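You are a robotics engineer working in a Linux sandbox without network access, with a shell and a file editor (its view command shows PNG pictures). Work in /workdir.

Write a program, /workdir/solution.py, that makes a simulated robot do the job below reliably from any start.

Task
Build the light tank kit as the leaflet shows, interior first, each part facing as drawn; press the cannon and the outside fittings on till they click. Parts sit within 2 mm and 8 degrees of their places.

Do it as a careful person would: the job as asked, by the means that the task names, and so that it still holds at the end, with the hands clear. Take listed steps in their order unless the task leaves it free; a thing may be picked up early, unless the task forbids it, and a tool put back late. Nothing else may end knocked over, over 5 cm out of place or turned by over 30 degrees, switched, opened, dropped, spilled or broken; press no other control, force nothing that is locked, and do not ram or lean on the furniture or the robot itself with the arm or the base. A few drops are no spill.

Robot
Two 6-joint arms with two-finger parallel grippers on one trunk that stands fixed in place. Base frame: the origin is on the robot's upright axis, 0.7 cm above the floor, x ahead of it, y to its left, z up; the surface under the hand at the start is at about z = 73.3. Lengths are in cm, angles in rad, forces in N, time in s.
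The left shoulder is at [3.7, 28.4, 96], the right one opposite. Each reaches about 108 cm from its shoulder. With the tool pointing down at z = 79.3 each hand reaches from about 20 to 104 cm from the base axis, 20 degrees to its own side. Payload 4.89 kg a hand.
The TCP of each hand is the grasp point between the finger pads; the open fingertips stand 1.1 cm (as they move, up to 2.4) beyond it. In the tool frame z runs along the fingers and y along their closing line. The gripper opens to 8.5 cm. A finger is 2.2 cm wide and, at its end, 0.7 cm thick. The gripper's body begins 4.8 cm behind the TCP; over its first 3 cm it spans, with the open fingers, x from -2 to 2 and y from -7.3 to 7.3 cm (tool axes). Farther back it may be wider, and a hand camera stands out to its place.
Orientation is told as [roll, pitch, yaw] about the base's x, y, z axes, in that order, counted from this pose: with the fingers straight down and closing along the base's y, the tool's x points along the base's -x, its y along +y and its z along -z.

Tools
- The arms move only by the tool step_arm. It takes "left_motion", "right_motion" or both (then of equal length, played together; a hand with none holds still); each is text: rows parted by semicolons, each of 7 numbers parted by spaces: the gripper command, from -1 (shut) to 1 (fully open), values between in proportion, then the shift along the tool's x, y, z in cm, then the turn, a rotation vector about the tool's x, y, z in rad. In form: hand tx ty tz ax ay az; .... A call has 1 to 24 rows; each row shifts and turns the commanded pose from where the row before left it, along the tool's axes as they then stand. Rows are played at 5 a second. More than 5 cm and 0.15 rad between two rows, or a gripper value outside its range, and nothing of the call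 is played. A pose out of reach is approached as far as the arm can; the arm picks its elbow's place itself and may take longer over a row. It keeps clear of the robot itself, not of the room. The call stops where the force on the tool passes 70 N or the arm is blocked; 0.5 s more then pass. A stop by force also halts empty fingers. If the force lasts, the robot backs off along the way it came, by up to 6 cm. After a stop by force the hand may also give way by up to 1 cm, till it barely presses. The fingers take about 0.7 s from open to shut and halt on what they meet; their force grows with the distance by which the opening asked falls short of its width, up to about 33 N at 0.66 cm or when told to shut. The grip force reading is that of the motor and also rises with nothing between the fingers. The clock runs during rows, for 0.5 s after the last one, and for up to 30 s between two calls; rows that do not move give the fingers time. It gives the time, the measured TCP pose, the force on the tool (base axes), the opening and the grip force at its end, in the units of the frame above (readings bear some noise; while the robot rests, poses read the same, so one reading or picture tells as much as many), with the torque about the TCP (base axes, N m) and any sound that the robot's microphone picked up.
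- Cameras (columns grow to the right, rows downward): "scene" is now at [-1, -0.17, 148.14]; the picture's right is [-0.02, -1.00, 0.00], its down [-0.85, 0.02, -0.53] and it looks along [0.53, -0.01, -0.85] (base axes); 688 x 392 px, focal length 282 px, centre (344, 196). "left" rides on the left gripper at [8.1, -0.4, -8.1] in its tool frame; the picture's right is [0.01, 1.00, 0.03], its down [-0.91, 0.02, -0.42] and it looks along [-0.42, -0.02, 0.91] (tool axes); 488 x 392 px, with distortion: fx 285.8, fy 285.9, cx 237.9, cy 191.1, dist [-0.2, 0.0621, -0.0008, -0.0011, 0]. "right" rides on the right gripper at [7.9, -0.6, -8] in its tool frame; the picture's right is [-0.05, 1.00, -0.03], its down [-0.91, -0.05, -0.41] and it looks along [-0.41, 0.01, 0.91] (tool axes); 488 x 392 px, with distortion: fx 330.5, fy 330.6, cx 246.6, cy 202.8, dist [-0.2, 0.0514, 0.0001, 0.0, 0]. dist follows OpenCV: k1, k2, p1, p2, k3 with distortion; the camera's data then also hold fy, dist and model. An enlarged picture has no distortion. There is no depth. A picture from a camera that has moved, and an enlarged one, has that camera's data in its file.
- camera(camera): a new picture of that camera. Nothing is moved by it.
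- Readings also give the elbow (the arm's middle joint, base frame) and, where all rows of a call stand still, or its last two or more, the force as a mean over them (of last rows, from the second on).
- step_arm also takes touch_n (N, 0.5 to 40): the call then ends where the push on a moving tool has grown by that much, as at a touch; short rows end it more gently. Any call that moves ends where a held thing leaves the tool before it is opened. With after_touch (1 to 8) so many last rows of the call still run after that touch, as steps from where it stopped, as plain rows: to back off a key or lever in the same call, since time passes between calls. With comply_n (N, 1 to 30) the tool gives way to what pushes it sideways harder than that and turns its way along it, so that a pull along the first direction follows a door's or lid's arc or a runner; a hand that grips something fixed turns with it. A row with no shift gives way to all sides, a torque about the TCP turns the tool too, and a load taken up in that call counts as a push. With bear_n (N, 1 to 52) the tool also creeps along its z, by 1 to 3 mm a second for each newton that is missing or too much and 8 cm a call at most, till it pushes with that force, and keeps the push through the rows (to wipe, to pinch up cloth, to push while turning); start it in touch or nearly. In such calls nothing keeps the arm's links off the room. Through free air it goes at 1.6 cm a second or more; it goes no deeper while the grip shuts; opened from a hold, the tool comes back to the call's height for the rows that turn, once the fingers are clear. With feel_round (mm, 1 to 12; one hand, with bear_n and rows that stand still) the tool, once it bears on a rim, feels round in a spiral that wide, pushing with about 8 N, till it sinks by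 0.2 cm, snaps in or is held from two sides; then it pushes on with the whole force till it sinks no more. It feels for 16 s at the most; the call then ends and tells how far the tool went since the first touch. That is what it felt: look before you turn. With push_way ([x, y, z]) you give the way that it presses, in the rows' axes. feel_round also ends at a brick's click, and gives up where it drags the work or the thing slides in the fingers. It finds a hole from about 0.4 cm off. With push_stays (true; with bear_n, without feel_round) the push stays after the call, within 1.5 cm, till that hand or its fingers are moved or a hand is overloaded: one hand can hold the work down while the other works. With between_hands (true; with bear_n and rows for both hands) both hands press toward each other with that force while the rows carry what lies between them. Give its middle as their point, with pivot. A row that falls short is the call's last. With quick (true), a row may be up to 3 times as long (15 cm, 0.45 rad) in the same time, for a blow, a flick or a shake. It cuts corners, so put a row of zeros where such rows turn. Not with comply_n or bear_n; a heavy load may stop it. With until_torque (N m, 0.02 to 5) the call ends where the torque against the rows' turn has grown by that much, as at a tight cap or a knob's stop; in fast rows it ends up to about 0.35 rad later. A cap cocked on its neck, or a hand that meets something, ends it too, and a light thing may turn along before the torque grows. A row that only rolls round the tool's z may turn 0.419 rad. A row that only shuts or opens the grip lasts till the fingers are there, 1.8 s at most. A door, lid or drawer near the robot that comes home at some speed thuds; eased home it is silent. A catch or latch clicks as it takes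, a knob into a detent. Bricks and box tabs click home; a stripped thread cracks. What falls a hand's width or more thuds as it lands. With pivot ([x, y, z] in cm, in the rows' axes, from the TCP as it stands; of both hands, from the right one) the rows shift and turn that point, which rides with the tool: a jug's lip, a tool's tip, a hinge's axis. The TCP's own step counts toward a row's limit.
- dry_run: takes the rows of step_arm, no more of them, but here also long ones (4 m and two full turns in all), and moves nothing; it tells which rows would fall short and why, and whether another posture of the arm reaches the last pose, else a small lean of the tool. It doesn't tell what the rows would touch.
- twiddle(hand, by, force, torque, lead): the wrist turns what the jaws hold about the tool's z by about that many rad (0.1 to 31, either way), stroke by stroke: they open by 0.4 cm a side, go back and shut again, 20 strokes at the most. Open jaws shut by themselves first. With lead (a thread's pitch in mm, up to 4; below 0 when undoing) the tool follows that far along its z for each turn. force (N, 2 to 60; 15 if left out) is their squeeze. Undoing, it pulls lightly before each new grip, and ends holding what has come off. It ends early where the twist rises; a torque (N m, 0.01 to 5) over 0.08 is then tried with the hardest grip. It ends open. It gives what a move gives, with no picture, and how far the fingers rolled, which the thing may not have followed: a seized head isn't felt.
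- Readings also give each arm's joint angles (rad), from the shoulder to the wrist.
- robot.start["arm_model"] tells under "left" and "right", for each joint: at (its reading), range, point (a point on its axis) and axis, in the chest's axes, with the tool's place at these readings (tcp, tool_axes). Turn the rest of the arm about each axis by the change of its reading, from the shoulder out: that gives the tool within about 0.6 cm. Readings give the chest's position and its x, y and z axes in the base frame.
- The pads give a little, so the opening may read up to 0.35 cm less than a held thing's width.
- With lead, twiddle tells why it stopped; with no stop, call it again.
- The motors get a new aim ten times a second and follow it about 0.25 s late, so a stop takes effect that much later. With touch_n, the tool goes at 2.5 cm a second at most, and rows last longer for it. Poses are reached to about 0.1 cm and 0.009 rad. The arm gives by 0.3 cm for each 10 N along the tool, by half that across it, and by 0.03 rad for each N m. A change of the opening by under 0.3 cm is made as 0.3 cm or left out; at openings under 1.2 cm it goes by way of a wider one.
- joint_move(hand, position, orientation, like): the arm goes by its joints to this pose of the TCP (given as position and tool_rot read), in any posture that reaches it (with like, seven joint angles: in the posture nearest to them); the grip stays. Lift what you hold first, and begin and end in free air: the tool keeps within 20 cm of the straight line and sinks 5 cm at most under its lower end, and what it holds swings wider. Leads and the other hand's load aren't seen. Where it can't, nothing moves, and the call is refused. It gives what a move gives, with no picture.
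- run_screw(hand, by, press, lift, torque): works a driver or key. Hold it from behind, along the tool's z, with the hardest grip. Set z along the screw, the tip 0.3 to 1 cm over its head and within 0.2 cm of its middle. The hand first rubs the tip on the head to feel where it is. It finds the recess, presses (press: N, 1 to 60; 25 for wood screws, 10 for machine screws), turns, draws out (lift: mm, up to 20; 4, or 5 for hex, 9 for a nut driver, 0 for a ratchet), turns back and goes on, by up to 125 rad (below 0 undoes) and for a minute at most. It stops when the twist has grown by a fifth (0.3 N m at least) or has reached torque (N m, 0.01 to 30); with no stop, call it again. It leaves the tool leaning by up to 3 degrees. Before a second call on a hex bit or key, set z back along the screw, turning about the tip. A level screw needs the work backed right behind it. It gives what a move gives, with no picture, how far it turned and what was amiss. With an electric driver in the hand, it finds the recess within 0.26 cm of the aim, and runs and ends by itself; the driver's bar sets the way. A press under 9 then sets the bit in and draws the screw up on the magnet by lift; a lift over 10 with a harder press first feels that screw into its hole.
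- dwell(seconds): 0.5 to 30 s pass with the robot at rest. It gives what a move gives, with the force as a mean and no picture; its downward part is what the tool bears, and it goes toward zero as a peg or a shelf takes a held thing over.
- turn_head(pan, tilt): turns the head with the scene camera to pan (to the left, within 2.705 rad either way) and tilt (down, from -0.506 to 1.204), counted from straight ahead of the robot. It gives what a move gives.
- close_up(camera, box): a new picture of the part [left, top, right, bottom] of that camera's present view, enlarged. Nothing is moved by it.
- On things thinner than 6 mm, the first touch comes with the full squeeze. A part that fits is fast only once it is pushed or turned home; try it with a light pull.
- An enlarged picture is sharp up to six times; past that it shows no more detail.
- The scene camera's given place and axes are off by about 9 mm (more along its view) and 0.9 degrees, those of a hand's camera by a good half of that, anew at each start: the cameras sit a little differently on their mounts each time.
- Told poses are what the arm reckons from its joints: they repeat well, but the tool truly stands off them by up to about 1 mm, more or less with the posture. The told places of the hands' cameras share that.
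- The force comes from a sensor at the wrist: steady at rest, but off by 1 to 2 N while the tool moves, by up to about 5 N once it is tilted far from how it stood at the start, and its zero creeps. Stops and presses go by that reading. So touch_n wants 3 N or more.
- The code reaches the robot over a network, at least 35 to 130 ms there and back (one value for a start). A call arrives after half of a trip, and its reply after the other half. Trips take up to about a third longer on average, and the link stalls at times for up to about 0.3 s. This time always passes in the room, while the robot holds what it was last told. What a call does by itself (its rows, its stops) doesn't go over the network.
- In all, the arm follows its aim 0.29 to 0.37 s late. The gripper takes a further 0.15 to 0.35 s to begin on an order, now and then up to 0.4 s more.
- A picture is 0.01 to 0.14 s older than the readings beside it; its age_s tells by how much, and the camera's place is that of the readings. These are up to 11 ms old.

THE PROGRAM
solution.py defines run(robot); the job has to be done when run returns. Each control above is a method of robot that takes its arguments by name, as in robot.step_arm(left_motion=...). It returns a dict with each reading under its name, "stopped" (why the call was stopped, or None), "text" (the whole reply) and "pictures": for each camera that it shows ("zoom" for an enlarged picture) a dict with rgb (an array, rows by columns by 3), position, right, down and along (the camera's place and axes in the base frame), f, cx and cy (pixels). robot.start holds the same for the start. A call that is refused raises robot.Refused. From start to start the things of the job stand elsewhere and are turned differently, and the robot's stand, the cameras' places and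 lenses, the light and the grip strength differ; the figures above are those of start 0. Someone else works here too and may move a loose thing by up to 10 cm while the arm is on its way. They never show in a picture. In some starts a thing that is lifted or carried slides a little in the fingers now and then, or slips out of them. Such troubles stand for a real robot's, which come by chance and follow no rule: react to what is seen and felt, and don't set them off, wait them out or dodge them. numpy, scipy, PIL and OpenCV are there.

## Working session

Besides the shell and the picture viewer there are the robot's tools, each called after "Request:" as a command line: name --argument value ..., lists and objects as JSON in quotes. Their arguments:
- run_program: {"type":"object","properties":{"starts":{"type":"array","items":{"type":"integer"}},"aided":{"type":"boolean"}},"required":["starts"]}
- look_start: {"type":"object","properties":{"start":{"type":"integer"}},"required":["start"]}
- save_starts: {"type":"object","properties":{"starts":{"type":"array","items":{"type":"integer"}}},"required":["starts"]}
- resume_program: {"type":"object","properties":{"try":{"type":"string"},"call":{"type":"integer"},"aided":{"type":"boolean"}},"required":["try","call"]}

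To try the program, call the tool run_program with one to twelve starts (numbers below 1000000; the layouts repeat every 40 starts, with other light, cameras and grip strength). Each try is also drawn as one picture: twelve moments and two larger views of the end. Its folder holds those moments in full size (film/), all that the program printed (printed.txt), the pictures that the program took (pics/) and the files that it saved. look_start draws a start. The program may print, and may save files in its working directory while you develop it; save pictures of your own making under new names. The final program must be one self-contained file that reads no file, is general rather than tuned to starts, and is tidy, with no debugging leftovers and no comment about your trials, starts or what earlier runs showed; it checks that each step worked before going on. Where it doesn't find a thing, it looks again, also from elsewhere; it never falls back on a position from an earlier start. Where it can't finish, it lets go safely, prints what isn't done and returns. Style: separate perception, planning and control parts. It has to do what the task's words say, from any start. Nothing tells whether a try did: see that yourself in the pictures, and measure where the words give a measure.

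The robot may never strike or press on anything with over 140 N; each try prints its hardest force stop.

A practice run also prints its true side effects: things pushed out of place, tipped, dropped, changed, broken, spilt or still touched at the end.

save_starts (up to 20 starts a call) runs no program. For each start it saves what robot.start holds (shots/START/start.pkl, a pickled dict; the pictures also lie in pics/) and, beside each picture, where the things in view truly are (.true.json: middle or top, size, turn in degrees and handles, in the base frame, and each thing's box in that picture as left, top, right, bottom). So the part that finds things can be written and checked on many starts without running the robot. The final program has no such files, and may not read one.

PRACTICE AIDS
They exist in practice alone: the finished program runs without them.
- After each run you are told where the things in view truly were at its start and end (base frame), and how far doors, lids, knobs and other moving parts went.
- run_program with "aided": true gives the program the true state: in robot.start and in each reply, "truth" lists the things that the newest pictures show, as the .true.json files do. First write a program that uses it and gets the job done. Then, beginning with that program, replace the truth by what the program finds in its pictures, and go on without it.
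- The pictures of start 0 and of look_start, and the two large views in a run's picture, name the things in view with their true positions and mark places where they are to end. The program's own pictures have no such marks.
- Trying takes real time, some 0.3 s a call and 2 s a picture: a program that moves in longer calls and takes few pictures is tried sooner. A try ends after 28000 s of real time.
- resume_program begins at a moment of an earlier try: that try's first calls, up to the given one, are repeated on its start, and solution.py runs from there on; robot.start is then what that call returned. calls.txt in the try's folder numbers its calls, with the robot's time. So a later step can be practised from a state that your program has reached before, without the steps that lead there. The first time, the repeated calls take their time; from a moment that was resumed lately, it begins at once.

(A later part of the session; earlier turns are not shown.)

```bash
cd /workdir/dev && cat src/g_finding.py
```

```text
# ======================================================================================
# Perception: finding things by their outlines and paints
# ======================================================================================

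def tints(rgb):
    red, green, blue = np.moveaxis(np.log(np.asarray(rgb) + 8.0), -1, 0)
    return np.stack([red - green, blue - green, green], -1)


def paint_likeness(view, colours, expected, upness=None):
    """How well colours fit the expected paints (0 to 1); upness is the z of their faces' normals."""
    shade = 0.45 if upness is None else np.clip(1 - upness, 0, 1.2)[:, None]
    spread = np.array([0.1, 0.13, 0.65 if upness is None else 0.5]) * (1.6 if view.green is None else 1)
    green = tints([100, 103, 68]) if view.green is None else view.green
    off = tints(colours) - green - expected - shade * np.array([0.05, -0.08, -0.75])
    vividness = np.linalg.norm(np.subtract(expected, PAINTS['grey'])[..., :2], axis=-1, keepdims=True)
    return 1 / (1 + (np.square(off / spread / np.maximum(2.6 * vividness, 1)).sum(-1) / 3) ** 2)


def surface_samples(body, view, others=(), count=16):
    """Colours, paints and upness at a grid of places where the view shows the body."""
    corners = np.clip(view.project(body.points), 0, view.size - 1)
    pixels = grid(*np.linspace(corners.min(0), corners.max(0), count).T).reshape(-1, 2)
    rays = view.rays(pixels)
    depth, solid, normal = body.cast(view.eye, rays)
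    keep = solid >= 0
    keep[keep] = ~view.hidden(view.eye + rays[keep] * depth[keep, None], others)
    paints = np.array(body.shape.paints)[solid[keep]]
    return sample(view.tones, pixels[None])[0, keep], paints, normal[keep] @ body.pose[2, :3]


def paint_share(body, views, others=()):
    """The share of the body's visible surface that has the right colour in the views."""
    likenesses = []
    for view in views:
        colours, paints, upness = surface_samples(body, view, others)
        expected = np.reshape([PAINTS[paint] for paint in paints], (-1, 3))
        likenesses.extend(paint_likeness(view, colours, expected, upness))
    return sum(likenesses) / (len(likenesses) + 2)


def green_of(body, views):
    """The tint of the body's green top faces in the views."""
    samples = [surface_samples(body, view, count=40) for view in views]
    return tints(np.median(np.vstack([colours[(paints == 'green') & (upness > 0.7)]
                                      for colours, paints, upness in samples]), axis=0))


Sighting = namedtuple('Sighting', 'likeness body')
NOTHING = Sighting(0.0, None)


def sighting(body, views, others=(), gap=4):
    return Sighting(edge_share(body, views, others, gap) * paint_share(body, views, others), body)


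def best(sightings):
    return max(sightings, key=lambda seen: seen.likeness, default=NOTHING)


def preferring(usual, unusual):
    """The usual one of two sightings, unless the other is plainly better."""
    return unusual if unusual.likeness > 1.12 * usual.likeness + 0.05 else usual


class Patch:
    """A view laid flat on a level plane round a spot, as maps of its edges and paints.

    The patch's x points away from the camera; extent is how far from the spot it is searched.
    """

    DIRECTIONS, MARGIN, FINE = 8, 25, 3

    def __init__(self, view, spot, extent, step):
        self.view, self.step = view, step
        self.frame = pose(turn(Z * heading(spot - view.eye)), spot)
        self.eye = apply(inverse(self.frame), view.eye)
        self.half = np.ceil(np.divide(extent, step)).astype(int)
        self.places = apply(self.frame, grid(*(np.arange(-n, n + 1) * step for n in self.half)) @ [X, Y])
        self.open = np.ones(self.places.shape[:2], bool)
        counts = (2 * (self.half + self.MARGIN) + 1) * self.FINE
        flat = grid(*((np.arange(n) - n // 2) * step / self.FINE for n in counts))
        pixels = view.project(spot + flat @ self.frame[:3, :2].T)
        picture, inside = sample(view.tones, pixels), view.shows(pixels)
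        coarse = (slice(self.FINE // 2, None, self.FINE),) * 2
        maps = [(edges * inside)[coarse] for edges in self._edge_maps(np.sqrt(picture + 8))]
        maps += [paint_likeness(view, picture[coarse], tint) * inside[coarse] for tint in PAINTS.values()]
        self.windows = np.lib.stride_tricks.sliding_window_view(
            (255 * np.array(maps)).astype(np.uint8), 2 * self.half + 1, axis=(1, 2))

    def narrow(self, table, things):
        """Leaves those places open for the search that are on the table and show none of the things."""
        self.open &= table.is_near(self.places, np.array([0, 0, 20]))
        beyond = 2 * self.places[self.open] - self.view.eye
        self.open[self.open] = ~self.view.hidden(beyond, things)

    def _edge_maps(self, picture):
        by_x, by_y = (cv2.Sobel(picture, -1, k, 1 - k, scale=1 / 8) for k in (0, 1))
        xx, yy, xy = (by_x * by_x).sum(2), (by_y * by_y).sum(2), (by_x * by_y).sum(2)
        rise = np.sqrt(np.hypot(xx - yy, 2 * xy))
        sharp = np.maximum(rise - 0.6 * cv2.blur(rise, (7, 7)) - np.median(rise), 0)
        strength, doubled = sharp / (sharp + 0.08), np.arctan2(2 * xy, xx - yy)
        for direction in np.arange(self.DIRECTIONS) * np.pi / self.DIRECTIONS:
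            edges = strength * np.maximum(np.cos(doubled - np.float32(2 * direction)), 0) ** 2
            yield cv2.GaussianBlur(cv2.dilate(edges, np.ones((3, 3))), (0, 0), 1.0)


class Finder:
    """Slides a shape's outlines, for each way in which it may lie, over patches."""

    def __init__(self, shape, rests, symmetry, step):
        count = int(np.ceil(max(3.5 * shape.radius / step, 20) / 2) * 2)
        headings = [turn(Z * 2 * np.pi * k / count) for k in range(count)]
        self.shape, self.step, self.stencils = shape, step, {}
        self.turns = [(rest, spin @ rotation) for rest, rotation in enumerate(rests)
                      for spin in headings[:count // symmetry if abs(rotation[2, 2]) > 0.99 else count]]

    def _stencil(self, rotation, eye):
        """Where, in a patch's maps, its edges and its paints are when its middle is at the spot."""
        def flat(points):
            return (eye + (points - eye) * eye[2] / (eye[2] - points[:, 2:]))[:, :2]

        def cells(channels, places):
            return (channels, *np.clip(np.round(places.T / self.step).astype(int) + Patch.MARGIN, 0, 2 * Patch.MARGIN))

        body = Body(self.shape, pose(rotation, -rotation @ self.shape.middle))
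        points, tangents, plain = self.shape.outline(apply(inverse(body.pose), eye), self.step, 0.6 * self.step)
        chosen = np.diff(np.floor(np.cumsum(plain ** 2)), prepend=0) > 0
        points, tangents = apply(body.pose, points[chosen]), tangents[chosen] @ rotation.T
        places = flat(points)
        across = heading((flat(points + 0.01 * tangents) - places).T) + np.pi / 2
        directions = np.round(across * Patch.DIRECTIONS / np.pi).astype(int) % Patch.DIRECTIONS
        spots = grid(*np.linspace(places.min(0), places.max(0), 10)[1:-1].T).reshape(-1, 2)
        solid = body.cast(eye, unit(spots @ [X, Y] - eye))[1]
        paints = np.array([Patch.DIRECTIONS + list(PAINTS).index(paint) for paint in self.shape.paints])
        return cells(directions, places), cells(paints[solid[solid >= 0]], spots[solid >= 0])

    def proposals(self, patch, count):
        """The likeliest places of the shape in the patch, roughly."""
        key = round(6 * patch.eye[0] / patch.eye[2]), round(3 * np.log(patch.eye[2]))
        if key not in self.stencils:
            self.stencils[key] = [self._stencil(rotation, patch.eye) for _, rotation in self.turns]
        found = []
        for (rest, rotation), stencil in zip(self.turns, self.stencils[key]):
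            edges, paints = (patch.windows[cells].sum(0, np.float32) / (255 * len(cells[0]) + 1) for cells in stencil)
            scores = edges * paints * patch.open
            place = (np.unravel_index(scores.argmax(), scores.shape) - patch.half) * self.step @ [X, Y]
            found.append((scores.max(), rest, rotation, place))
        chosen = []
        for score, rest, rotation, place in sorted(found, key=lambda item: -item[0]):
            if len(chosen) < count and not any(
                    rest == other[1] and np.trace(rotation @ other[2].T) > 2.5
                    and np.linalg.norm(place - other[3]) < 4 * self.step for other in chosen):
                chosen.append((score, rest, rotation, place))
        return [Sighting(score, Body(self.shape, patch.frame @ pose(rotation, place - rotation @ self.shape.middle)))
                for score, _, rotation, place in chosen]


PART_STEP = 1 / 3


@lru_cache
def part_finder(shape, symmetry):
    return Finder(shape, resting_turns(shape, symmetry), symmetry, PART_STEP)


def slid_to(body, eye, level):
    """The body moved along the line of sight till its lowest point is at the level."""
    sight = body.middle - eye
    return body.moved(shift(sight * (level - body.bottom) / sight[2]))


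def leanings(body, board):
    """The body tipped as it may be with one side on the board and the other on the table."""
    rims = board.shape.planes[0][np.abs(board.shape.planes[0][:, 2]) < 0.5]
    outward = board.pose[:3, :3] @ rims[np.argmax(rims @ inverse(board.pose) @ np.r_[body.middle, 1]), :3]
    slopes = BOARD_THICKNESS / np.ptp(body.points @ outward) / np.array([1.1, 0.7])
    return [body.moved(turned_about(body.middle, np.cross(Z, outward) * slope)) for slope in slopes]


def laid_down(body, view, world, others):
    """The best fit of a body that is slid along the line of sight onto the board or the table."""
    points = slid_to(body, view.eye, world.level - 0.4).points
    levels = set(world.ground(points + 0.5 * unit(points - points.mean(0))))
    tries = [(slid_to(body, view.eye, level), RESTING) for level in levels]
    if len(levels) > 1:
        tries += [(slid_to(tipped, view.eye, min(levels)), LEANING) for tipped in leanings(body, world.board)]
    return best(part_sighting(fit(start, [view], others, (0.5, 0.3, 0.2, 0.12), slack, 5), [view], others)
                for start, slack in tries)


def stereo_sighting(body, views, world, others, reaches=(0.5, 0.25, 0.1, 0.05)):
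    """A body fitted to several views. It is less likely the more it floats or is sunk into something."""
    likeness, body = part_sighting(fit(body, views, others, reaches), views, others)
    firm = Body(body.shape.firm, body.pose)
    unfooted = np.clip(0, *(gap(each.skeleton, [world.table, *others], 1.0) for each in (body, firm)))
    for level in (world.level, world.table.pose[2, 3]):
        if abs(level - body.bottom) < 0.3 and firm.bottom - body.bottom < 0.1:
            body = slid_to(body, np.mean([view.eye for view in views], axis=0), level)
    return Sighting(likeness / (1 + (unfooted / 0.42) ** 4), body)


def part_sighting(body, views, others):
    """A sighting that favours parts that stand upright, the more so the fewer the views."""
    return Sighting(sighting(body, views, others).likeness * (1 - 0.15 / len(views) ** 2 * (not body.upright)), body)


def flips(body):
    """The body turned half round each of its axes, in which poses it may look much the same."""
    return [Body(body.shape, body.pose @ turned_about(body.shape.firm.middle, axis * np.pi))
            for axis in np.eye(3) if body]


def overlap(body, other):
    """Whether two bodies take up much of the same room."""
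    return any((a.distance((b.skeleton + b.middle) / 2, 0.1) < 0).mean() > 0.3
               for a, b in ((body, other), (other, body)))


def clash(body, other, views):
    """Whether a body can't be where the views seem to show it, given the other one."""
    return other.is_near(body.middle, 15) and (overlap(body, other) or any(
        all(a.hides(view.eye, b.skeleton).mean() > 0.75 for view in views)
        for a, b in ((body, other), (other, body))))


def sight_parts(views, patches, parts, world):
    """Where the views show the given parts, as a dict of sightings; the plainest are taken first."""
    known = [world.board, world.tank, world.leaflet, *(p.body for p in world.parts if p.body and p not in parts)]
    found = {}
    for least, count in ((0.62, 6), (0.42, 10), (0.2, 14)):
        sightings = []
        for patch in patches:
            patch.narrow(world.table, known[1:])
        for shape, kind in {part.shape: part.kind for part in parts if part not in found}.items():
            finder = part_finder(shape, kind.symmetry)
            rough = [(*seen, patch.view) for patch in patches if patch.open.any()
                     for seen in finder.proposals(patch, count)]
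            rough = sorted(rough, key=lambda item: -item[0])[:count * len(kind.seats)]
            fitted = [laid_down(body, view, world, known) for score, body, view in rough if score > 0.12]
            if len(views) > 1:
                starts = [seen.body for seen in fitted if seen.likeness > 0.15]
                starts += [part.body for part in parts if part.shape is shape and part.body]
                fitted = [stereo_sighting(body, views, world, known) for body in starts]
                fitted += [stereo_sighting(body, views, world, known) for body in flips(best(fitted).body)]
            sightings += fitted
        sight_parts.all = sightings if count == 6 else sight_parts.all + sightings  # DEV
        for seen in sorted(sightings, key=lambda seen: -seen.likeness * seen.body.shape.radius ** 0.3):
            part = next((p for p in parts if p.shape is seen.body.shape and p not in found), None)
            if not part or seen.likeness < least or any(clash(seen.body, other, views) for other in known[1:]):
                continue
            if len(views) > 1 or seen.likeness > 0.5 or not any(seen.body.is_near(spot, 1) for spot in part.mirages):
                found[part] = seen
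                known.append(seen.body)
    return found


def sight_stray(views, part, spot, extent, world):
    """The best sighting of a part that may lie any way up near a spot, also on or in the tank."""
    step, known = max(PART_STEP, part.shape.radius / 8), [world.board, *world.things(without=part)]
    finder, rough = Finder(part.shape, any_turns(part.kind.symmetry), part.kind.symmetry, step), []
    for view, height in itertools.product(views[-2:], np.arange(1, world.tank.shape.high[2] + 3, 2.5)):
        patch = Patch(view, np.r_[spot[:2], world.level + height], (extent, extent), step)
        room = world.tank.distance(patch.places.reshape(-1, 3), 3.0).reshape(patch.open.shape)
        patch.open = (room > -0.5) & ((room < 3.0) | (height < 2))
        patch.narrow(world.table, known[2:])
        rough += [(*seen, view) for seen in finder.proposals(patch, 10)] if patch.open.any() else []
    fitted = [sighting(fit(body, [view], known, (0.6, 0.4, 0.25, 0.12), TUMBLED), [view], known)
              for _, body, view in rough]
    seen = best(stereo_sighting(seen.body, views, world, known, (0.8, 0.5, 0.25, 0.1, 0.05))
                for seen in sorted(fitted, key=lambda seen: -seen.likeness)[:20])
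    sight_stray.seen = rough, fitted  # DEV
    return best([seen] + [stereo_sighting(body, views, world, known) for body in flips(seen.body)])


def faced_by_rivets(part, views):
    """A deck's body, turned the way that its rivets show; None if they don't show."""
    rivets = (grid(np.linspace(*part.kind.rivets, 5), (-4.42, 4.42)).reshape(-1, 1, 2) @ [X, Y] + 1.82 * Z) * part.size
    around = grid(np.linspace(-0.2, 0.2, 9), np.linspace(-0.08, 0.08, 3)).reshape(-1, 2) @ [X, Y]

    def contrast(body):
        pixels = [view.project(apply(body.pose, rivets + around)) for view in views]
        shades = np.array([tints(sample(view.tones, places))[..., 2].reshape(-1, 9, 3)
                           for view, places in zip(views, pixels)])
        plain = np.linspace(shades[:, :, 0], shades[:, :, -1], 9, axis=2)
        return np.linalg.norm(np.median(shades - plain, axis=1))

    worse, better = sorted((part.body, Body(part.shape, part.body.pose @ pose(turn(Z * np.pi)))), key=contrast)
    return better if contrast(better) > 2 * contrast(worse) else None


def sight_load(view, load, tool, tank):
    """A held part as the hand's camera shows it: as it was taken, slid down, or swung about the grip."""
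    expected = EdgeMatch(load, view, 0.06, [tank], 4).plain.sum()

    def fitted(motion, reaches, slack):
        body = fit(load.moved(motion), [view], [tank], reaches, slack, 4, tool[:3, :3])
        match = EdgeMatch(body, view, 0.06, [tank], 4)
        return Sighting(match.found() @ match.plain / (max(match.plain.sum(), expected) + 3), body)

    likeness, body = fitted(np.eye(4), (0.15, 0.08, 0.05), HELD)
    firm = Sighting(likeness * np.exp(-4 * np.square((body.middle - load.middle) @ tool[:3, 0])), body)
    slides = [fitted(shift(-Z * drop), (0.3, 0.15, 0.08, 0.05), SLIDING) for drop in (0.3, 0.7, 1.1, 1.5)]
    straight = preferring(firm, best(seen for seen in slides if seen.body.middle[2] < load.middle[2] - 0.17))
    swung = best(fitted(turned_about(apply(tool, 1.5 * Z), tool[:3, 1] * angle), (0.5, 0.3, 0.15, 0.08), SWINGING)
                 for angle in (-0.5, -0.25, -0.1, 0.1, 0.25, 0.5))
    sight_load.seen = [firm] + [straight] * (straight is not firm) + [swung]  # DEV
    return swung.body if swung.likeness > straight.likeness + 0.22 else straight.body


def sight_seated(view, part, world):
    """A part at or near its seat as one view shows it, or None; the tank's pose is brought up to date."""
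    world.tank = fit(world.tank, [view], [world.seated(part)], (0.4, 0.2, 0.08), LEVEL)
    seated, askew = (sighting(fit(world.seated(part), [view], [world.tank], reaches, slack, 4), [view], [world.tank])
                     for reaches, slack in (((0.15, 0.08, 0.05), STANDING), ((0.6, 0.4, 0.2, 0.1, 0.05), FREE)))
    likeness, body = preferring(seated, askew)
    sight_seated.seen = seated, askew  # DEV
    return body if likeness > 0.3 else None


def sits(body, part, world, leeway=0.2):
    """Whether a body is within some leeway and 8 degrees of a part's seat, in any turn that looks the same."""
    offs = [inverse(seated.pose) @ body.pose for seated in world.seatings(part)] if body else []
    return any(np.linalg.norm(off[:3, 3] * [1, 1, 0.7]) < leeway and np.linalg.norm(turn_vector(off)) < np.radians(8)
               for off in offs)
```

```bash
cd /workdir/dev && cat src/f_fitting.py src/c_shapes.py tracing.py ed.py
```

```text
# ======================================================================================
# Perception: fitting shapes to the edges in pictures
# ======================================================================================

def camera_frame(picture):
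    """The camera pose that a picture's data tell."""
    u, _, vt = np.linalg.svd(np.column_stack([picture['right'], picture['down'], picture['along']]))
    return pose(u @ vt, picture['position'])


class View:
    """A picture without distortion and the pose of its camera.

    Blockers are bodies of the robot that may stand in the picture; green is the tint that the
    kit's green has for this camera, if known.
    """

    def __init__(self, picture, mount_error=None, blockers=(), green=None):
        self.told = camera_frame(picture)
        self.frame = self.told if mount_error is None else self.told @ mount_error
        self.focal = picture['f']
        self.centre = np.array([picture['cx'], picture['cy']]) - 0.5
        self.rgb = np.asarray(picture['rgb'], np.float32)
        self.size = np.array(self.rgb.shape[1::-1])
        self.tones = cv2.GaussianBlur(self.rgb, (0, 0), 0.9)
        self.grain = max(np.median(np.linalg.norm(np.diff(self.tones[::4], axis=1), axis=2)), 0.5)
        self.blockers, self.green = list(blockers), green

    @property
    def eye(self):
        return self.frame[:3, 3]

    def project(self, points):
        local = apply(inverse(self.frame), points)
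        return local[..., :2] / np.maximum(local[..., 2:], 1e-3) * self.focal + self.centre

    def rays(self, pixels):
        flat = (np.asarray(pixels, float) - self.centre) / self.focal
        return unit(np.concatenate([flat, np.ones_like(flat[..., :1])], -1)) @ self.frame[:3, :3].T

    def on_level(self, pixels, level):
        """Where the pixels' rays meet a level plane."""
        rays = self.rays(pixels)
        return self.eye + rays * (level - self.eye[2]) / np.minimum(rays[..., 2:], -1e-3)

    def shows(self, pixels, margin=2):
        return ((pixels >= margin) & (pixels <= self.size - 1 - margin)).all(-1)

    def pixels_per_cm(self, point):
        return self.focal / max(apply(inverse(self.frame), point)[2], 1.0)

    def hidden(self, points, others):
        result = np.zeros(len(points), bool)
        for other in (*others, *self.blockers):
            result |= other.hides(self.eye, points)
        return result


def sample(image, pixels):
    """The image's values at a (rows, columns, 2) array of places."""
    return cv2.remap(image, pixels.astype(np.float32), None, cv2.INTER_LINEAR,
                     borderMode=cv2.BORDER_REPLICATE)


class EdgeMatch:
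    """The picture's edges that run beside a body's edges, within some reach (cm).

    For each of the body's edge points it holds a few offsets (pixels) with their strengths,
    and the gradient of the offset by the point's place.
    """

    CHOICES = 5

    def __init__(self, body, view, reach, others=(), gap=6):
        self.scale = view.pixels_per_cm(body.middle)
        eye = apply(inverse(body.pose), view.eye)
        points, tangents, plain = body.shape.outline(
            eye, gap / self.scale, 1.5 / self.scale, lambda p: view.shows(view.project(apply(body.pose, p)), 4))
        points, tangents = apply(body.pose, points), tangents @ body.pose[:3, :3].T
        keep = ~view.hidden(points, others)
        self.points, self.plain = points[keep], plain[keep]
        self.pixels = view.project(self.points)
        along = unit(view.project(self.points + 0.01 * tangents[keep]) - self.pixels)
        self.normals = along[:, ::-1] * [1, -1]
        local = apply(inverse(view.frame), self.points)
        depthwise = -(self.normals * local[:, :2]).sum(1) / local[:, 2]
        self.gradients = (np.column_stack([self.normals, depthwise]) * view.focal
                          / local[:, 2:]) @ view.frame[:3, :3].T
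        self.reach = max(reach * self.scale, 3.0)
        self.offsets = self.strengths = np.zeros((0, self.CHOICES))
        if len(self.points):
            self._scan(view, along)

    def _scan(self, view, along):
        steps = np.arange(-np.ceil(self.reach) - 2, np.ceil(self.reach) + 3)
        line = self.pixels[:, None] + steps[:, None] * self.normals[:, None]
        before, middle, after = (sample(view.tones, line + k * along[:, None]) for k in (-2, 0, 2))
        mean = (before + middle + after) / 3
        rise = np.linalg.norm(mean[:, 2:] - mean[:, :-2], axis=2) / 2
        drift = np.linalg.norm(after - before, axis=2)[:, 2:-2] / 4
        left, peak, right = rise[:, :-2], rise[:, 1:-1], rise[:, 2:]
        clear = np.maximum(peak - 1.5 * drift - view.grain, 0)
        strength = clear / (clear + 2 * view.grain) * ((peak > left) & (peak >= right))
        offset = steps[2:-2] + 0.5 * (right - left) / np.maximum(2 * peak - left - right, 1e-6)
        best = np.argsort(-strength * (2 * self.reach - np.abs(steps[2:-2])), axis=1)[:, :self.CHOICES]
        self.strengths = np.take_along_axis(strength, best, 1)
        self.offsets = np.take_along_axis(np.where(strength > 0, offset, 0), best, 1)

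    def motion_slopes(self, pivot):
        """How the edge points move across their edges as the body turns about a pivot and shifts."""
        return np.hstack([np.cross(self.points - pivot, self.gradients), self.gradients])

    def found(self, within=0.025):
        """For each edge point, how surely the picture has an edge there (0 to 1)."""
        width = max(within * self.scale, 1.0)
        near = np.exp(-0.5 * (self.offsets / width) ** 2)
        return (np.minimum(self.strengths * 2.5, 1) * near).max(1, initial=0)


def solve_edges(matches, slopes, stiffness, rest):
    """The step of the parameters that lays the edges on the picture's.

    Each point is drawn to the nearby edges through a window that narrows; springs of the
    given stiffness draw the step toward rest.
    """
    slopes = np.vstack(slopes)
    offsets = np.vstack([m.offsets for m in matches])
    strengths = np.vstack([m.strengths for m in matches])
    plain = np.concatenate([m.plain for m in matches])
    reach = np.concatenate([np.full(len(m.plain), m.reach) for m in matches])
    step = np.zeros(slopes.shape[1])
    for share in (0.5, 0.5, 0.4, 0.3, 0.25, 0.2, 0.2):
        window = np.maximum(share * reach, 0.9)
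        weights = strengths * np.exp(-0.5 * ((offsets - (slopes @ step)[:, None]) / window[:, None]) ** 2)
        total = weights.sum(1) + 1e-9
        aims = (weights * offsets).sum(1) / total
        weighted = slopes.T * (plain * total / (total + 0.15) / window ** 2)
        step = np.linalg.solve(weighted @ slopes + stiffness, weighted @ aims + stiffness @ rest)
    return step


FREE = np.array([0.2, 0.2, 0.3, 1.0, 1.0, 0.5])
LEVEL = np.array([0.001, 0.001, 0.3, 1.0, 1.0, 0.5])
RESTING = np.array([0.02, 0.02, 0.3, 1.0, 1.0, 0.01])
LEANING = np.array([0.2, 0.2, 0.3, 1.0, 1.0, 0.01])
STANDING = np.array([0.002, 0.002, 0.03, 0.1, 0.1, 0.002])
LOOSE = np.array([0.01, 0.01, 0.3, 5.0, 5.0, 5.0])
HELD = np.array([0.002, 0.002, 0.01, 0.1, 0.1, 0.002])
SLIDING = np.array([0.002, 0.002, 0.01, 0.01, 0.1, 0.5])
SWINGING = np.array([0.002, 0.2, 0.01, 0.5, 0.1, 0.5])
TUMBLED = np.array([0.3, 0.3, 0.3, 2.0, 2.0, 2.0])
FLAT = np.array([0.001, 0.001, 0.3, 3.0, 3.0, 0.01])


def fit(body, views, others=(), reaches=(0.5, 0.25, 0.1, 0.05), slack=FREE, gap=6, axes=np.eye(3)):
    """The body moved onto its edges in the views; slack tells how freely it turns and shifts on the axes."""
    axes = np.kron(np.eye(2), axes)
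    first, stiffness = body, axes @ np.diag(1 / np.square(slack)) @ axes.T
    for reach in reaches:
        matches = [EdgeMatch(body, view, reach, others, gap) for view in views]
        pivot = body.middle
        rest = np.r_[turn_vector(first.pose @ inverse(body.pose)), first.middle - pivot]
        step = solve_edges(matches, [m.motion_slopes(pivot) for m in matches], stiffness, rest)
        body = body.moved(shift(step[3:]) @ turned_about(pivot, step[:3]))
    return body


def edge_share(body, views, others=(), gap=6):
    """The share of the body's visible edges that the views show."""
    matches = [EdgeMatch(body, view, 0.06, others, gap) for view in views]
    return sum(m.found() @ m.plain for m in matches) / (sum(m.plain.sum() for m in matches) + 3)


def calibrate(sights):
    """The pose and size of a level body, and each camera's error on its mount.

    Sights are (camera, view, the body as fitted to that view alone), the best first.
    """
    cameras = sorted({camera for camera, _, _ in sights})
    matches = [EdgeMatch(body, view, 0.06) for _, view, body in sights]
    weights = [unit(match.found() * match.plain) / match.scale for match in matches]

    def unpack(values):
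        errors = {camera: pose(turn(e[:3]), e[3:]) for camera, e in zip(cameras, values[5:].reshape(-1, 6))}
        return pose(turn(Z * values[3]), values[:3]), values[4], errors

    def misfit(values):
        frame, size, errors = unpack(values)
        terms = [(values[5:].reshape(-1, 2, 3) / [[1.2], [70]]).ravel()]
        for (camera, view, body), match, weight in zip(sights, matches, weights):
            view.frame = view.told @ errors[camera]
            pixels = view.project(apply(frame, size * apply(inverse(body.pose), match.points)))
            offsets = weight * ((pixels - match.pixels) * match.normals).sum(1)
            terms.append(offsets / (1 + offsets @ offsets / 0.1 ** 2) ** 0.25)
        return np.concatenate(terms)

    first = np.r_[sights[0][2].pose[:3, 3], heading(sights[0][2].pose[:3, 0]), 1, np.zeros(6 * len(cameras))]
    return unpack(least_squares(misfit, first, ftol=1e-4).x)


def holes(x, y):
    """The holes in a part's foot that take the pegs: one in the middle, or two on either side of it."""
    return [rod('track', 0.3, -0.005, 0, facets=12).at(*place) for place in {(x, y), (-x, -y)}]


def peg(x, y, z, paint='green'):
    return lathe(paint, [(0.25, 0), (0.25, 0.38), (0.1, 0.6)], facets=12).at(x, y, z)


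def hull_solids():
    top, floor = 4.4, 1.69
    solids = [block('primer', 10.55, 3.54, (1.0, floor)),
              wedge('green', [(11.2, 1.0), (11.2, top), (12.38, 3.03)], 4.61)]
    for side in SIDES:
        solids += [block('green', (side * 10.55, side * 11.2), 4.61, (1.0, top)),
                   block('green', 10.55, (side * 3.54, side * 4.61), (1.0, top)),
                   block('lining', (side * 10.55, side * (10.55 - 0.005)), 3.54, (floor, top)),
                   block('lining', 10.55, (side * 3.54, side * (3.54 - 0.005)), (floor, top)),
                   block('green', 11.79, (side * 4.61, side * 6.8), (4.05, top)),
                   wedge('track', [(-8.8, 0), (8.8, 0), (11.6, 2.2), (11.4, 3.6), (-11.4, 3.6), (-11.6, 2.2)],
                         (side * 4.8, side * 6.6))]
        solids += [peg(x, side * 4.1, top) for x in (-8.56, -3.21, 2.39, 8.3)]
        solids += [peg(x, side * 5.8, top) for x in (-8.91, -7.11, 1.09, 3.7)]
        solids += [peg(x, side * y, floor - 0.05, 'steel') for x, y in (
            (-9.3, 0.8), (-7.31, 1.2), (-3.71, 1.15), (1.49, 0.9), (5.49, 0.7), (8.68, 1.0))]
    return solids


def gearbox_solids():
    return [block('blue', 1.3, 1.7, (0, 2.02)), rod('blue', 1.2, -1.7, 1.7, Y).at(z=2.2), *holes(0, 1.0),
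            *(rod('steel', 1.29, -0.08, 0.08, Y).at(y=y, z=2.2) for y in (-1.2, 0, 1.2))]


def seat_solids():
    return [block('iron', 1.2, 1.3, (0, 1.4)), *holes(0, 0.7),
            cushion('leather', (-0.67, 1.2), 1.2, (1.4, 2.1), 0.26),
            cushion('leather', (-1.2, -0.6), 1.2, (1.4, 3.7), 0.26)]


def shell_bin_solids():
    shell = lathe('brass', [(0.33, 2.1), (0.33, 2.89), (0.05, 3.7)], facets=12)
    return [block('lining', 1.7, 1.6, (0, 2.1)), *holes(0, 0.9),
            *(shell.at(x, y) for x in (-1.2, -0.4, 0.4, 1.2) for y in (-1.1, 0, 1.1))]


def engine_solids():
    solids = [block('grey', 2.4, 1.7, (0, 2.4)), rod('black', 0.8, 3.38, 3.8),
              rod('black', 0.51, 2.4, 3.38, facets=12), *holes(0, 1.15)]
    for side in SIDES:
        solids.append(cushion('grey', 2.2, (side * 0.52, side * 1.68), (2.4, 3.55), 0.2))
        pipe = lathe('iron', [(0.03, 1.6), (0.13, 1.8), (0.13, 2.7), (0.03, 2.9)], facets=12)
        solids += [pipe.at(x, side * 1.78) for x in (-1.6, -0.5, 0.5, 1.6)]
    return solids


def radiator_solids():
    return [block('black', 0.7, 1.8, (0, 3.5)), rod('brass', 0.3, 3.5, 3.75), *holes(0, 1.2),
            *(block('steel', 0.75, 0.045, (0.5, 3.1)).at(y=0.3 * k) for k in range(-5, 6))]


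def fuel_cell_solids():
    return [block('red', 0.8, 1.8, (0, 3.4)), rod('black', 0.35, 3.4, 3.7), *holes(0, 0.8),
            *(block('steel', 0.82, 0.125, (0.01, 3.42)).at(y=side * 1.1) for side in SIDES)]


def rails(x):
    return [block('green', x, (side * 3.5, side * 4.7), (0, 1.2)) for side in SIDES] + holes(0, 4.1)


def nose_deck_solids():
    plate = wedge('green', [(-2.9, 1.2), (-2.9, 1.8), (1.99, 1.8), (2.9, 1.2)], 4.7)
    lamp = lathe('glass', [(0.37, 2.9), (0.32, 3.02), (0.15, 3.12)], X, 12)
    return [plate, *rails(2.9), block('green', (2.3, 2.9), 3.5, (0, 1.2)), peg(0.5, 2.9, 1.8),
            *(lamp.at(y=side * 3.6, z=0.68) for side in SIDES),
            *(block('iron', 0.22, (-4.0, -2.08), (1.8, 1.94)).at(x=-0.07 + 0.6 * k) for k in range(4))]


def turret_deck_solids():
    return [block('green', 2.9, 4.7, (1.2, 1.8)), *rails(2.9),
            rod('steel', 2.7, 1.8, 1.81, facets=48), peg(-1.2, 0, 1.8), peg(1.4, 0, 1.8)]


def grille_deck_solids():
    solids = [block('green', 2.6, 4.7, (1.2, 1.8)), *rails(2.6)]
    for side in SIDES:
        span = (side * 0.6, side * 3.8)
        solids.append(block('black', 2.0, span, (1.8, 1.81)))
        solids += [block('green', 0.08, span, (1.8, 1.94)).at(x=0.403 * k) for k in range(-5, 6)]
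    return solids


def exhaust_deck_solids():
    plate = wedge('green', [(-2.65, 1.2), (-2.15, 1.8), (2.65, 1.8), (2.65, 1.2)], 4.7)
    spoke = block('steel', 1.7, 0.075, (1.8, 1.9))
    return [plate, *rails(2.65), block('green', (-2.65, -2.05), 3.5, (0, 1.2)),
            rod('black', 1.7, 1.8, 1.81, facets=36).at(x=0.25),
            *(spoke.moved(pose(turn(Z * k * np.pi / 6), (0.25, 0, 0))) for k in range(6)),
            *(rod('rust', 0.45, -1.45, 1.75, X).at(y=side * 3.2, z=2.1) for side in SIDES)]


def turret_solids():
    corners = [(x, side * y) for side in SIDES
               for x, y in ((-3.26, 1.78), (-2.3, 2.76), (1.51, 2.76), (2.79, 1.59))]
    return [Solid('green', [(x, y, z) for x, y in corners for z in (0.72, 2.67)]),
            block('green', 2.3, 1.8, (0, 0.72)), block('green', (2.0, 5.19), 1.4, (0.03, 0.6)),
            peg(-1.2, 0.91, 2.7), peg(0.6, -1.69, 2.7), peg(1.7, -1.69, 2.7),
            *(peg(4.0, side * 0.65, 0.6) for side in SIDES), *holes(1.3, 0)]


def cannon_solids():
    barrel = [rod('tan', 0.45, 1.15, 1.85, X), rod('green', 0.26, 1.85, 7.85, X),
              rod('iron', 0.31, 7.85, 8.45, X)]
    return [block('tan', 1.15, 1.3, (0, 1.8)), *(piece.at(z=1.12) for piece in barrel), *holes(0, 0.65)]


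def cupola_solids():
    window = block('black', (1.3, 1.41), 0.24, (0.55, 0.86))
    return [lathe('green', [(1.35, 0), (1.35, 1.11), (1.05, 1.45), (0.5, 1.6)], facets=32), *holes(0, 0),
            *(window.moved(pose(turn(Z * k * np.pi / 4))) for k in range(8))]


def searchlight_solids():
    return [block('black', 1.1, 0.6, (0, 0.8)), *holes(0.55, 0),
            lathe('black', [(0.5, -0.9), (0.7, -0.5), (0.7, 0.92)], X).at(z=1.4),
            lathe('glass', [(0.6, 0.92), (0.3, 1.04)], X).at(z=1.4)]


def hatch_solids():
    return [lathe('tan', [(1.05, 0), (1.05, 0.91), (0.8, 1.2), (0.4, 1.3)], facets=36), *holes(0, 0)]


def crate_solids():
    return [block('tan', 2.23, 0.92, (0, 1.53)), *holes(1.3, 0),
            *(block('iron', 0.16, 0.98, (0.8, 1.57)).at(x=side * 1.2) for side in SIDES)]


def drum_solids():
    return [block('iron', 1.6, 0.8, (0, 0.8)), rod('orange', 0.85, -1.8, 1.8, X).at(z=1.6), *holes(0.9, 0)]


def leaflet_solids():
    return [wedge('paper', [(-12.6, 0), (12.6, 0), (0.1, 26.9), (-0.1, 26.9)], 21)]




# ---- development tracing (not part of the final program) ----
import time as _time, pickle as _pickle, traceback as _tb
from PIL import Image as _Image
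np.set_printoptions(suppress=True, precision=2, linewidth=200)
_LOG = open('trace.txt', 'w'); _T0 = _time.time(); _N = [0]; _REC = []; _B = [None]; _TRUTH = {}
def _say(*a): print('[%4d p%d]' % (_time.time() - _T0, _N[0]), *a, file=_LOG, flush=True)
def _d(a, b):
    o = inverse(b) @ a; return '%s %sdeg' % (o[:3, 3], np.degrees(turn_vector(o)).round(1))
def _name(shape): return next((p.kind.name for p in _B[0].world.parts if p.shape is shape), '?')
def _state():
    w = _B[0].world
    box = lambda b: (b.shape.low, b.shape.high, b.pose)
    return w and dict(t=box(w.table), b=box(w.board), l=w.leaflet.pose, h=w.tank.pose, size=w.parts[0].size if w.parts else 1,
                      parts=[(p.body and p.body.pose, p.built_in) for p in w.parts],
                      arms={k: (a.tool, a.opening, a.part and w.parts.index(a.part), a.grasp and (a.grasp.hold, a.grasp.width)) for k, a in _B[0].arms.items()},
                      errors=_B[0].eyes.errors, greens=dict(_B[0].eyes.greens))
class _Robot:
    def __init__(s, r): s.r = r; s.start = r.start; s.Refused = r.Refused
    def __getattr__(s, n):
        def f(**k):
            if _N[0] > 420: raise RuntimeError('dev picture limit')
            r = getattr(s.r, n)(**k)
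            for c, p in r.get('pictures', {}).items():
                _N[0] += 1
                _REC.append(dict(n=_N[0], cam=k.get('camera'), pic={a: b for a, b in p.items() if a != 'rgb'}, state=_state(), truth=r.get('truth'), where=[x.name for x in _tb.extract_stack()][-9:]))
            if n == 'step_arm' and (r['stopped'] or r.get('heard') or 'bear_n' in k):
                side = 'left' if 'left_motion' in k else 'right'
                _say('     ', side, 'bear%s' % k['bear_n'] if 'bear_n' in k else '', str(r['stopped'] or '')[:95].replace('the force on the tool ', ''), r.get('heard', ''), np.array(r[side + '_position']), r[side + '_contact_force'], r[side + '_opening'])
            return r
        return f
def _wrap(owner, name, after=None, before=None):
    old = owner[name] if isinstance(owner, dict) else getattr(owner, name)
    def new(*a, **k):
        if before: before(*a, **k)
        r = old(*a, **k)
        if after: after(r, *a, **k)
        return r
    owner.__setitem__(name, new) if isinstance(owner, dict) else setattr(owner, name, new)
_G = globals()
_wrap(Builder, '__init__', before=lambda s, r: _B.__setitem__(0, s))
_wrap(_G, 'measure_hull', lambda r, *a: r and _say('CAL', r[0].pose[:3, 3], '%.2f size %.4f' % (np.degrees(heading(r[0].pose[:3, 0])), r[1]), ' '.join('%s%.2f' % x for x in measure_hull.seen[0]), measure_hull.seen[1], {k: _d(e, np.eye(4)) for k, e in r[2].items()}))
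_wrap(_G, 'sight_parts', lambda r, v, *a: _say(' seen%d' % len(v), '; '.join('%s %.2f' % (p.kind.name, s.likeness) + (' %s t%d' % (s.body.middle.round(1), np.degrees(np.arccos(min(s.body.pose[2, 2], 1))))) * bool(len(v) > 1 or s.likeness < .45) for p, s in r.items()), '| unseen', [p.kind.name for p in a[1] if p not in r]))
def _carry(c, *a):
    if not c: return _say(' NO CARRY')
    h = c.grasp.hold
    _say('CARRY %s %s c%.1f t%d/%d %s z%.2f w%.2f f%.2f o%.1f %s' % (c.part.kind.name, c.side, c.cost, np.degrees(tilt(c.part.body.pose @ h)), np.degrees(tilt(c.goal.pose @ h)), 'XYZ'[np.abs(h[:3, 1]).argmax()], apply(h, [0, 0, fingertip(c.grasp.width)])[2], c.grasp.width, c.fall, c.opening - c.grasp.width, 'SEAT' if c.seats else 'MOVE %s' % c.goal.middle))
_wrap(_G, 'next_carry', _carry)
_wrap(Builder, 'pick_up', lambda r, s, arm, c: _say('  held %.2f' % arm.opening, _d(arm.grasp.hold, c.grasp.hold)))
_wrap(_G, 'sight_load', lambda r, v, load, tool, t: _say('  load', ' | '.join('%.2f %s' % (s.likeness, _d(s.body.pose @ inverse(load.pose) @ tool, tool)) + '*' * (s.body is r) for s in sight_load.seen)))
_wrap(_G, 'sight_seated', lambda r, v, p, w: _say('  seated' + ' NOT' * (not sits(r, p, w)), ' | '.join('%.2f %s' % (s.likeness, _d(s.body.pose, w.seated(p).pose)) + '*' * (s.body is r) for s in sight_seated.seen)))
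_wrap(_G, 'sight_stray', lambda s, v, p, *a: _say(' STRAY %s %.2f' % (p.kind.name, s.likeness), s.body and (s.body.middle.round(1), s.body.pose[:3, 2])))
_wrap(Arm, 'follow', lambda r, a, tools, **k: r and np.abs(a.tool - tools[-1])[:3, 3].max() > .35 and _say('  SHORT', a.side, tools[-1][:3, 3], _d(a.tool, tools[-1]), np.array(posture(a.side, tools[-1], False)[:3]), a.reading['text'][:200].replace('\n', ' ')))
def _sighting(r, body, *a, **k):
    caller = _tb.extract_stack(limit=3)[0].name; w = _B[0].world
    if caller == 'sight_load_and_tank': _say('  tank %.2f' % r.likeness, _d(body.pose, w.tank.pose))
    if caller == 'pick_up': _say('  pre %.2f' % r.likeness, [_d(body.pose, p.body.pose) for p in w.parts if p.shape is body.shape and p.body][0])
_wrap(_G, 'sighting', _sighting)
_wrap(Arm, 'let_go', before=lambda a: _say('  let go at', _d(a.load.pose, _B[0].world.tank.pose @ a.part.seat), a.opening))
_wrap(Setback, '__init__', before=lambda s, *a: _say('SETBACK', *a))
_run = run
def run(robot):
    try: _run(_Robot(robot))
    except Exception: print(_tb.format_exc()[-900:]); _say(_tb.format_exc())
    finally:
        _pickle.dump(_REC, open('rec.pkl', 'wb')); _say('END')
_print = print
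def print(*a, **k):
    if k or 'Stopped' in str(a) or 'Error' in str(a): _print(*[str(x)[:700 if k or 'Error' in str(a) else 100] for x in a], **k)
import glob
def sub(f,a,b):
    f=glob.glob(f'/workdir/dev/src/{f}_*.py')[0] if len(f)==1 else f
    s=open(f).read(); assert s.count(a)==1,(f,a,s.count(a)); open(f,'w').write(s.replace(a,b))
def between(f,a,z,b):
    f=glob.glob(f'/workdir/dev/src/{f}_*.py')[0] if len(f)==1 else f
    s=open(f).read(); assert s.count(a)==1,(f,a,s.count(a)); i=s.index(a); j=s.index(z,i+len(a)) if z else len(s); open(f,'w').write(s[:i]+b+s[j:])
```

```bash
cd /workdir/dev && cat x_bear.py; cat lib.py; ls ../runs | tail -30
```

```text
def run(robot):
    import builtins
    P=builtins.print
    arm=Arm(robot,'right'); h=[t for t in robot.start['truth'] if 'hull' in t['name']][0]
    c=np.array(h['centre']); 
    def show(tag): r=arm.reading; P(tag,np.array(r['right_position']),r['right_contact_force'],r['clock'],r['stopped'] and r['stopped'][:30])
    arm.set_fingers(0)
    arm.follow(glide('right',arm.tool,pose(DOWN,c+6*Z),3))
    for mode in ('rows','dwell','unload'):
        arm.creep(pose(DOWN,c-1*Z),stride=.2); show('touch')
        for f in (10,30,50): arm.press_down(f); show('bear%d'%f)
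        if mode=='rows':
            P(arm.reading['text'][-420:])
            arm._play([arm.STILL]*3); show('still')
            arm.set_fingers(0.5); show('open'); arm.set_fingers(0)
        if mode=='dwell': arm.reading=robot.dwell(seconds=2); show('dwell')
        if mode=='unload': arm.press_down(2); show('bear2')
        for k in range(3): arm.rise(1.0); show('rise')
import re,sys
from util import *
def source(*pre): return ''.join(open(f).read() for f in sorted(glob.glob('/workdir/dev/src/*.py')) if not pre or os.path.basename(f)[0] in pre)
open('/tmp/all_src.py','w').write(source())
exec(compile(source(),'/tmp/all_src.py','exec'))
SCALES=np.load('/workdir/dev/scales.npy')*1.004
np.set_printoptions(suppress=True,precision=3,linewidth=170)
def draw(view,bodies,others=(),g=.7,k=1):
    im=np.ascontiguousarray(gam(view.rgb,g))
    if k!=1: im=cv2.resize(im,None,fx=k,fy=k,interpolation=cv2.INTER_CUBIC)
    for b in bodies:
        m=EdgeMatch(b,view,0.06,[o for o in others if o is not b],gap=4)
        for p,f in zip(m.pixels,m.found()):
            cv2.circle(im,tuple(np.round(((p+.5)*k-.5)*16).astype(int)),14,(0,255,0) if f>.5 else (255,0,255),-1,cv2.LINE_AA,4)
    return im
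def truepose(t,shape): 
    R=turn(Z*np.radians(t['yaw'])); return pose(R,np.array(t['centre'])-R@shape.middle)
NAMES={'hull':'tank lower hull','gearbox':'model gearbox','seat':'model seat','shell_bin':'shell bin','engine':'model engine','radiator':'model radiator','fuel_cell':'model fuel cell','nose_deck':'tank nose deck','turret_deck':'tank turret deck','grille_deck':'tank grille deck','exhaust_deck':'tank exhaust deck','turret':'tank turret','cannon':'model cannon','cupola':'tank cupola','searchlight':'model searchlight','hatch':'round tank hatch'}
MOS=(0,1,2,5,8,9,15,17,22,26,27,39)
def mosaic(st):
    L=loadrun(f'008_start{st}')['log']; w=[p for p in L if p['tag']=='wide'][0]; H,W=w['rgb'].shape[:2]
    big=cv2.resize(w['rgb'],None,fx=5,fy=5,interpolation=cv2.INTER_CUBIC); f,cx,cy=w['f']*5,w['cx']*5,w['cy']*5
    ref=big.copy()
    for p in L:
        if p['tag']!='tile': continue
        k=f/p['f']; M=np.array([[k,0,cx-.5-k*(p['cx']-.5)],[0,k,cy-.5-k*(p['cy']-.5)]])
        im=cv2.warpAffine(p['rgb'],M,(5*W,5*H),flags=cv2.INTER_CUBIC,borderMode=cv2.BORDER_REPLICATE); m=cv2.warpAffine(np.ones(p['rgb'].shape[:2],np.uint8),M,(5*W,5*H),flags=cv2.INTER_NEAREST)>0
        big[m]=np.clip(im[m]*(ref[m].mean(0)/im[m].mean(0)),0,255)
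    return dict(w,rgb=big,f=f,cx=cx,cy=cy),w,L[0]
TN={'gearbox':'model gearbox','seat':'model seat','shell bin':'shell bin','engine':'model engine','radiator':'model radiator','fuel cell':'model fuel cell','nose deck':'tank nose deck','turret deck':'tank turret deck','grille deck':'tank grille deck','exhaust deck':'tank exhaust deck','turret':'tank turret','cannon':'model cannon','cupola':'tank cupola','searchlight':'model searchlight','hatch':'round tank hatch','crate':'model locker','drum':'model fuel drum'}
def fakeworld(st):
    d=pickle.load(open('/workdir/dev/worlds.pkl','rb'))[st]; s=SCALES[st]; T=truth(st); rng=np.random.default_rng(st)
    bx=lambda q: Body(Shape([block('rust',*zip(q[0],q[1]))]),q[2])
    W=World(bx(d['t']),bx(d['b']),Body(Shape(leaflet_solids()),d['l']),Body(Shape(hull_solids()).scaled(s),d['h']),parts=kit_parts(s))
    for p in W.parts:
        t=T.get(TN[p.kind.name])
        if t:
            R=turn(Z*np.radians(t['yaw']))@(resting_turns(p.shape,1)[1] if t['tilt']>60 else np.eye(3)); c=np.array(t['centre'])
            b=laid_at(p.shape,R,c)[0]; p.body=b.moved(shift(Z*(W.ground(b.points).max()-c[2])))
        else:
            while True:
                c=apply(W.board.pose,rng.uniform(W.board.shape.low-[2,12,0],W.board.shape.high+[6,0,0])); c[2]=W.level
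                b=laid_at(p.shape,turn(Z*rng.uniform(0,7))@resting_turns(p.shape,1)[p.kind.name=='drum'],c)[0]
                if gap(apply(b.pose,b.shape.skeleton),W.things(),2)>1: break
            p.body=b.moved(shift(Z*(W.ground(b.points).max()-c[2])))
    return W
def rec(name):
    d=sorted(glob.glob(f'/workdir/runs/{name}'))[-1]; R=pickle.load(open(d+'/rec.pkl','rb'))
    f=[x for x in sorted(glob.glob(d+'/pics/*.png'),key=lambda x:int(os.path.basename(x).split('_')[0])) if not os.path.basename(x).startswith('000')]
    assert len(f)==len(R),(len(f),len(R))
    for p,x in zip(R,f): p['file']=x; p['T']={t['name']:t for t in (p['truth'] or [])}
    return {p['n']:p for p in R}
def recview(p):
    s=p['state']; c=p['cam']; A=s['arms']
    bl=arm_bodies(c,*A[c][:2])[:1] if c in A else [TRUNK]+[b for k in A for b in arm_bodies(k,*A[k][:2])]
    return View(dict(p['pic'],rgb=np.array(Image.open(p['file']).convert('RGB'))),s['errors'].get(c),bl,s['greens'].get(c))
def recworld(p):
    d=p['state']; bx=lambda q: Body(Shape([block('rust',*zip(q[0],q[1]))]),q[2])
    W=World(bx(d['t']),bx(d['b']),Body(Shape(leaflet_solids()),d['l']),Body(Shape(hull_solids()).scaled(d['size']),d['h']),parts=kit_parts(d['size']))
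    for part,(po,bi) in zip(W.parts,d['parts']):
        if bi: W.build_in(part)
        elif po is not None: part.body=Body(part.shape,po)
    return W
008_start27
008_start39
008_start5
008_start8
008_start9
009_start22
009_start26
010_start0
011_start0
011_start15
011_start5
012_start0
012_start17
012_start5
013_start2
013_start3
013_start4
013_start6
013_start7
013_start8
014_start1
014_start17
014_start2
014_start22
014_start27
014_start3
014_start39
014_start8
014_start9
015_start0
```

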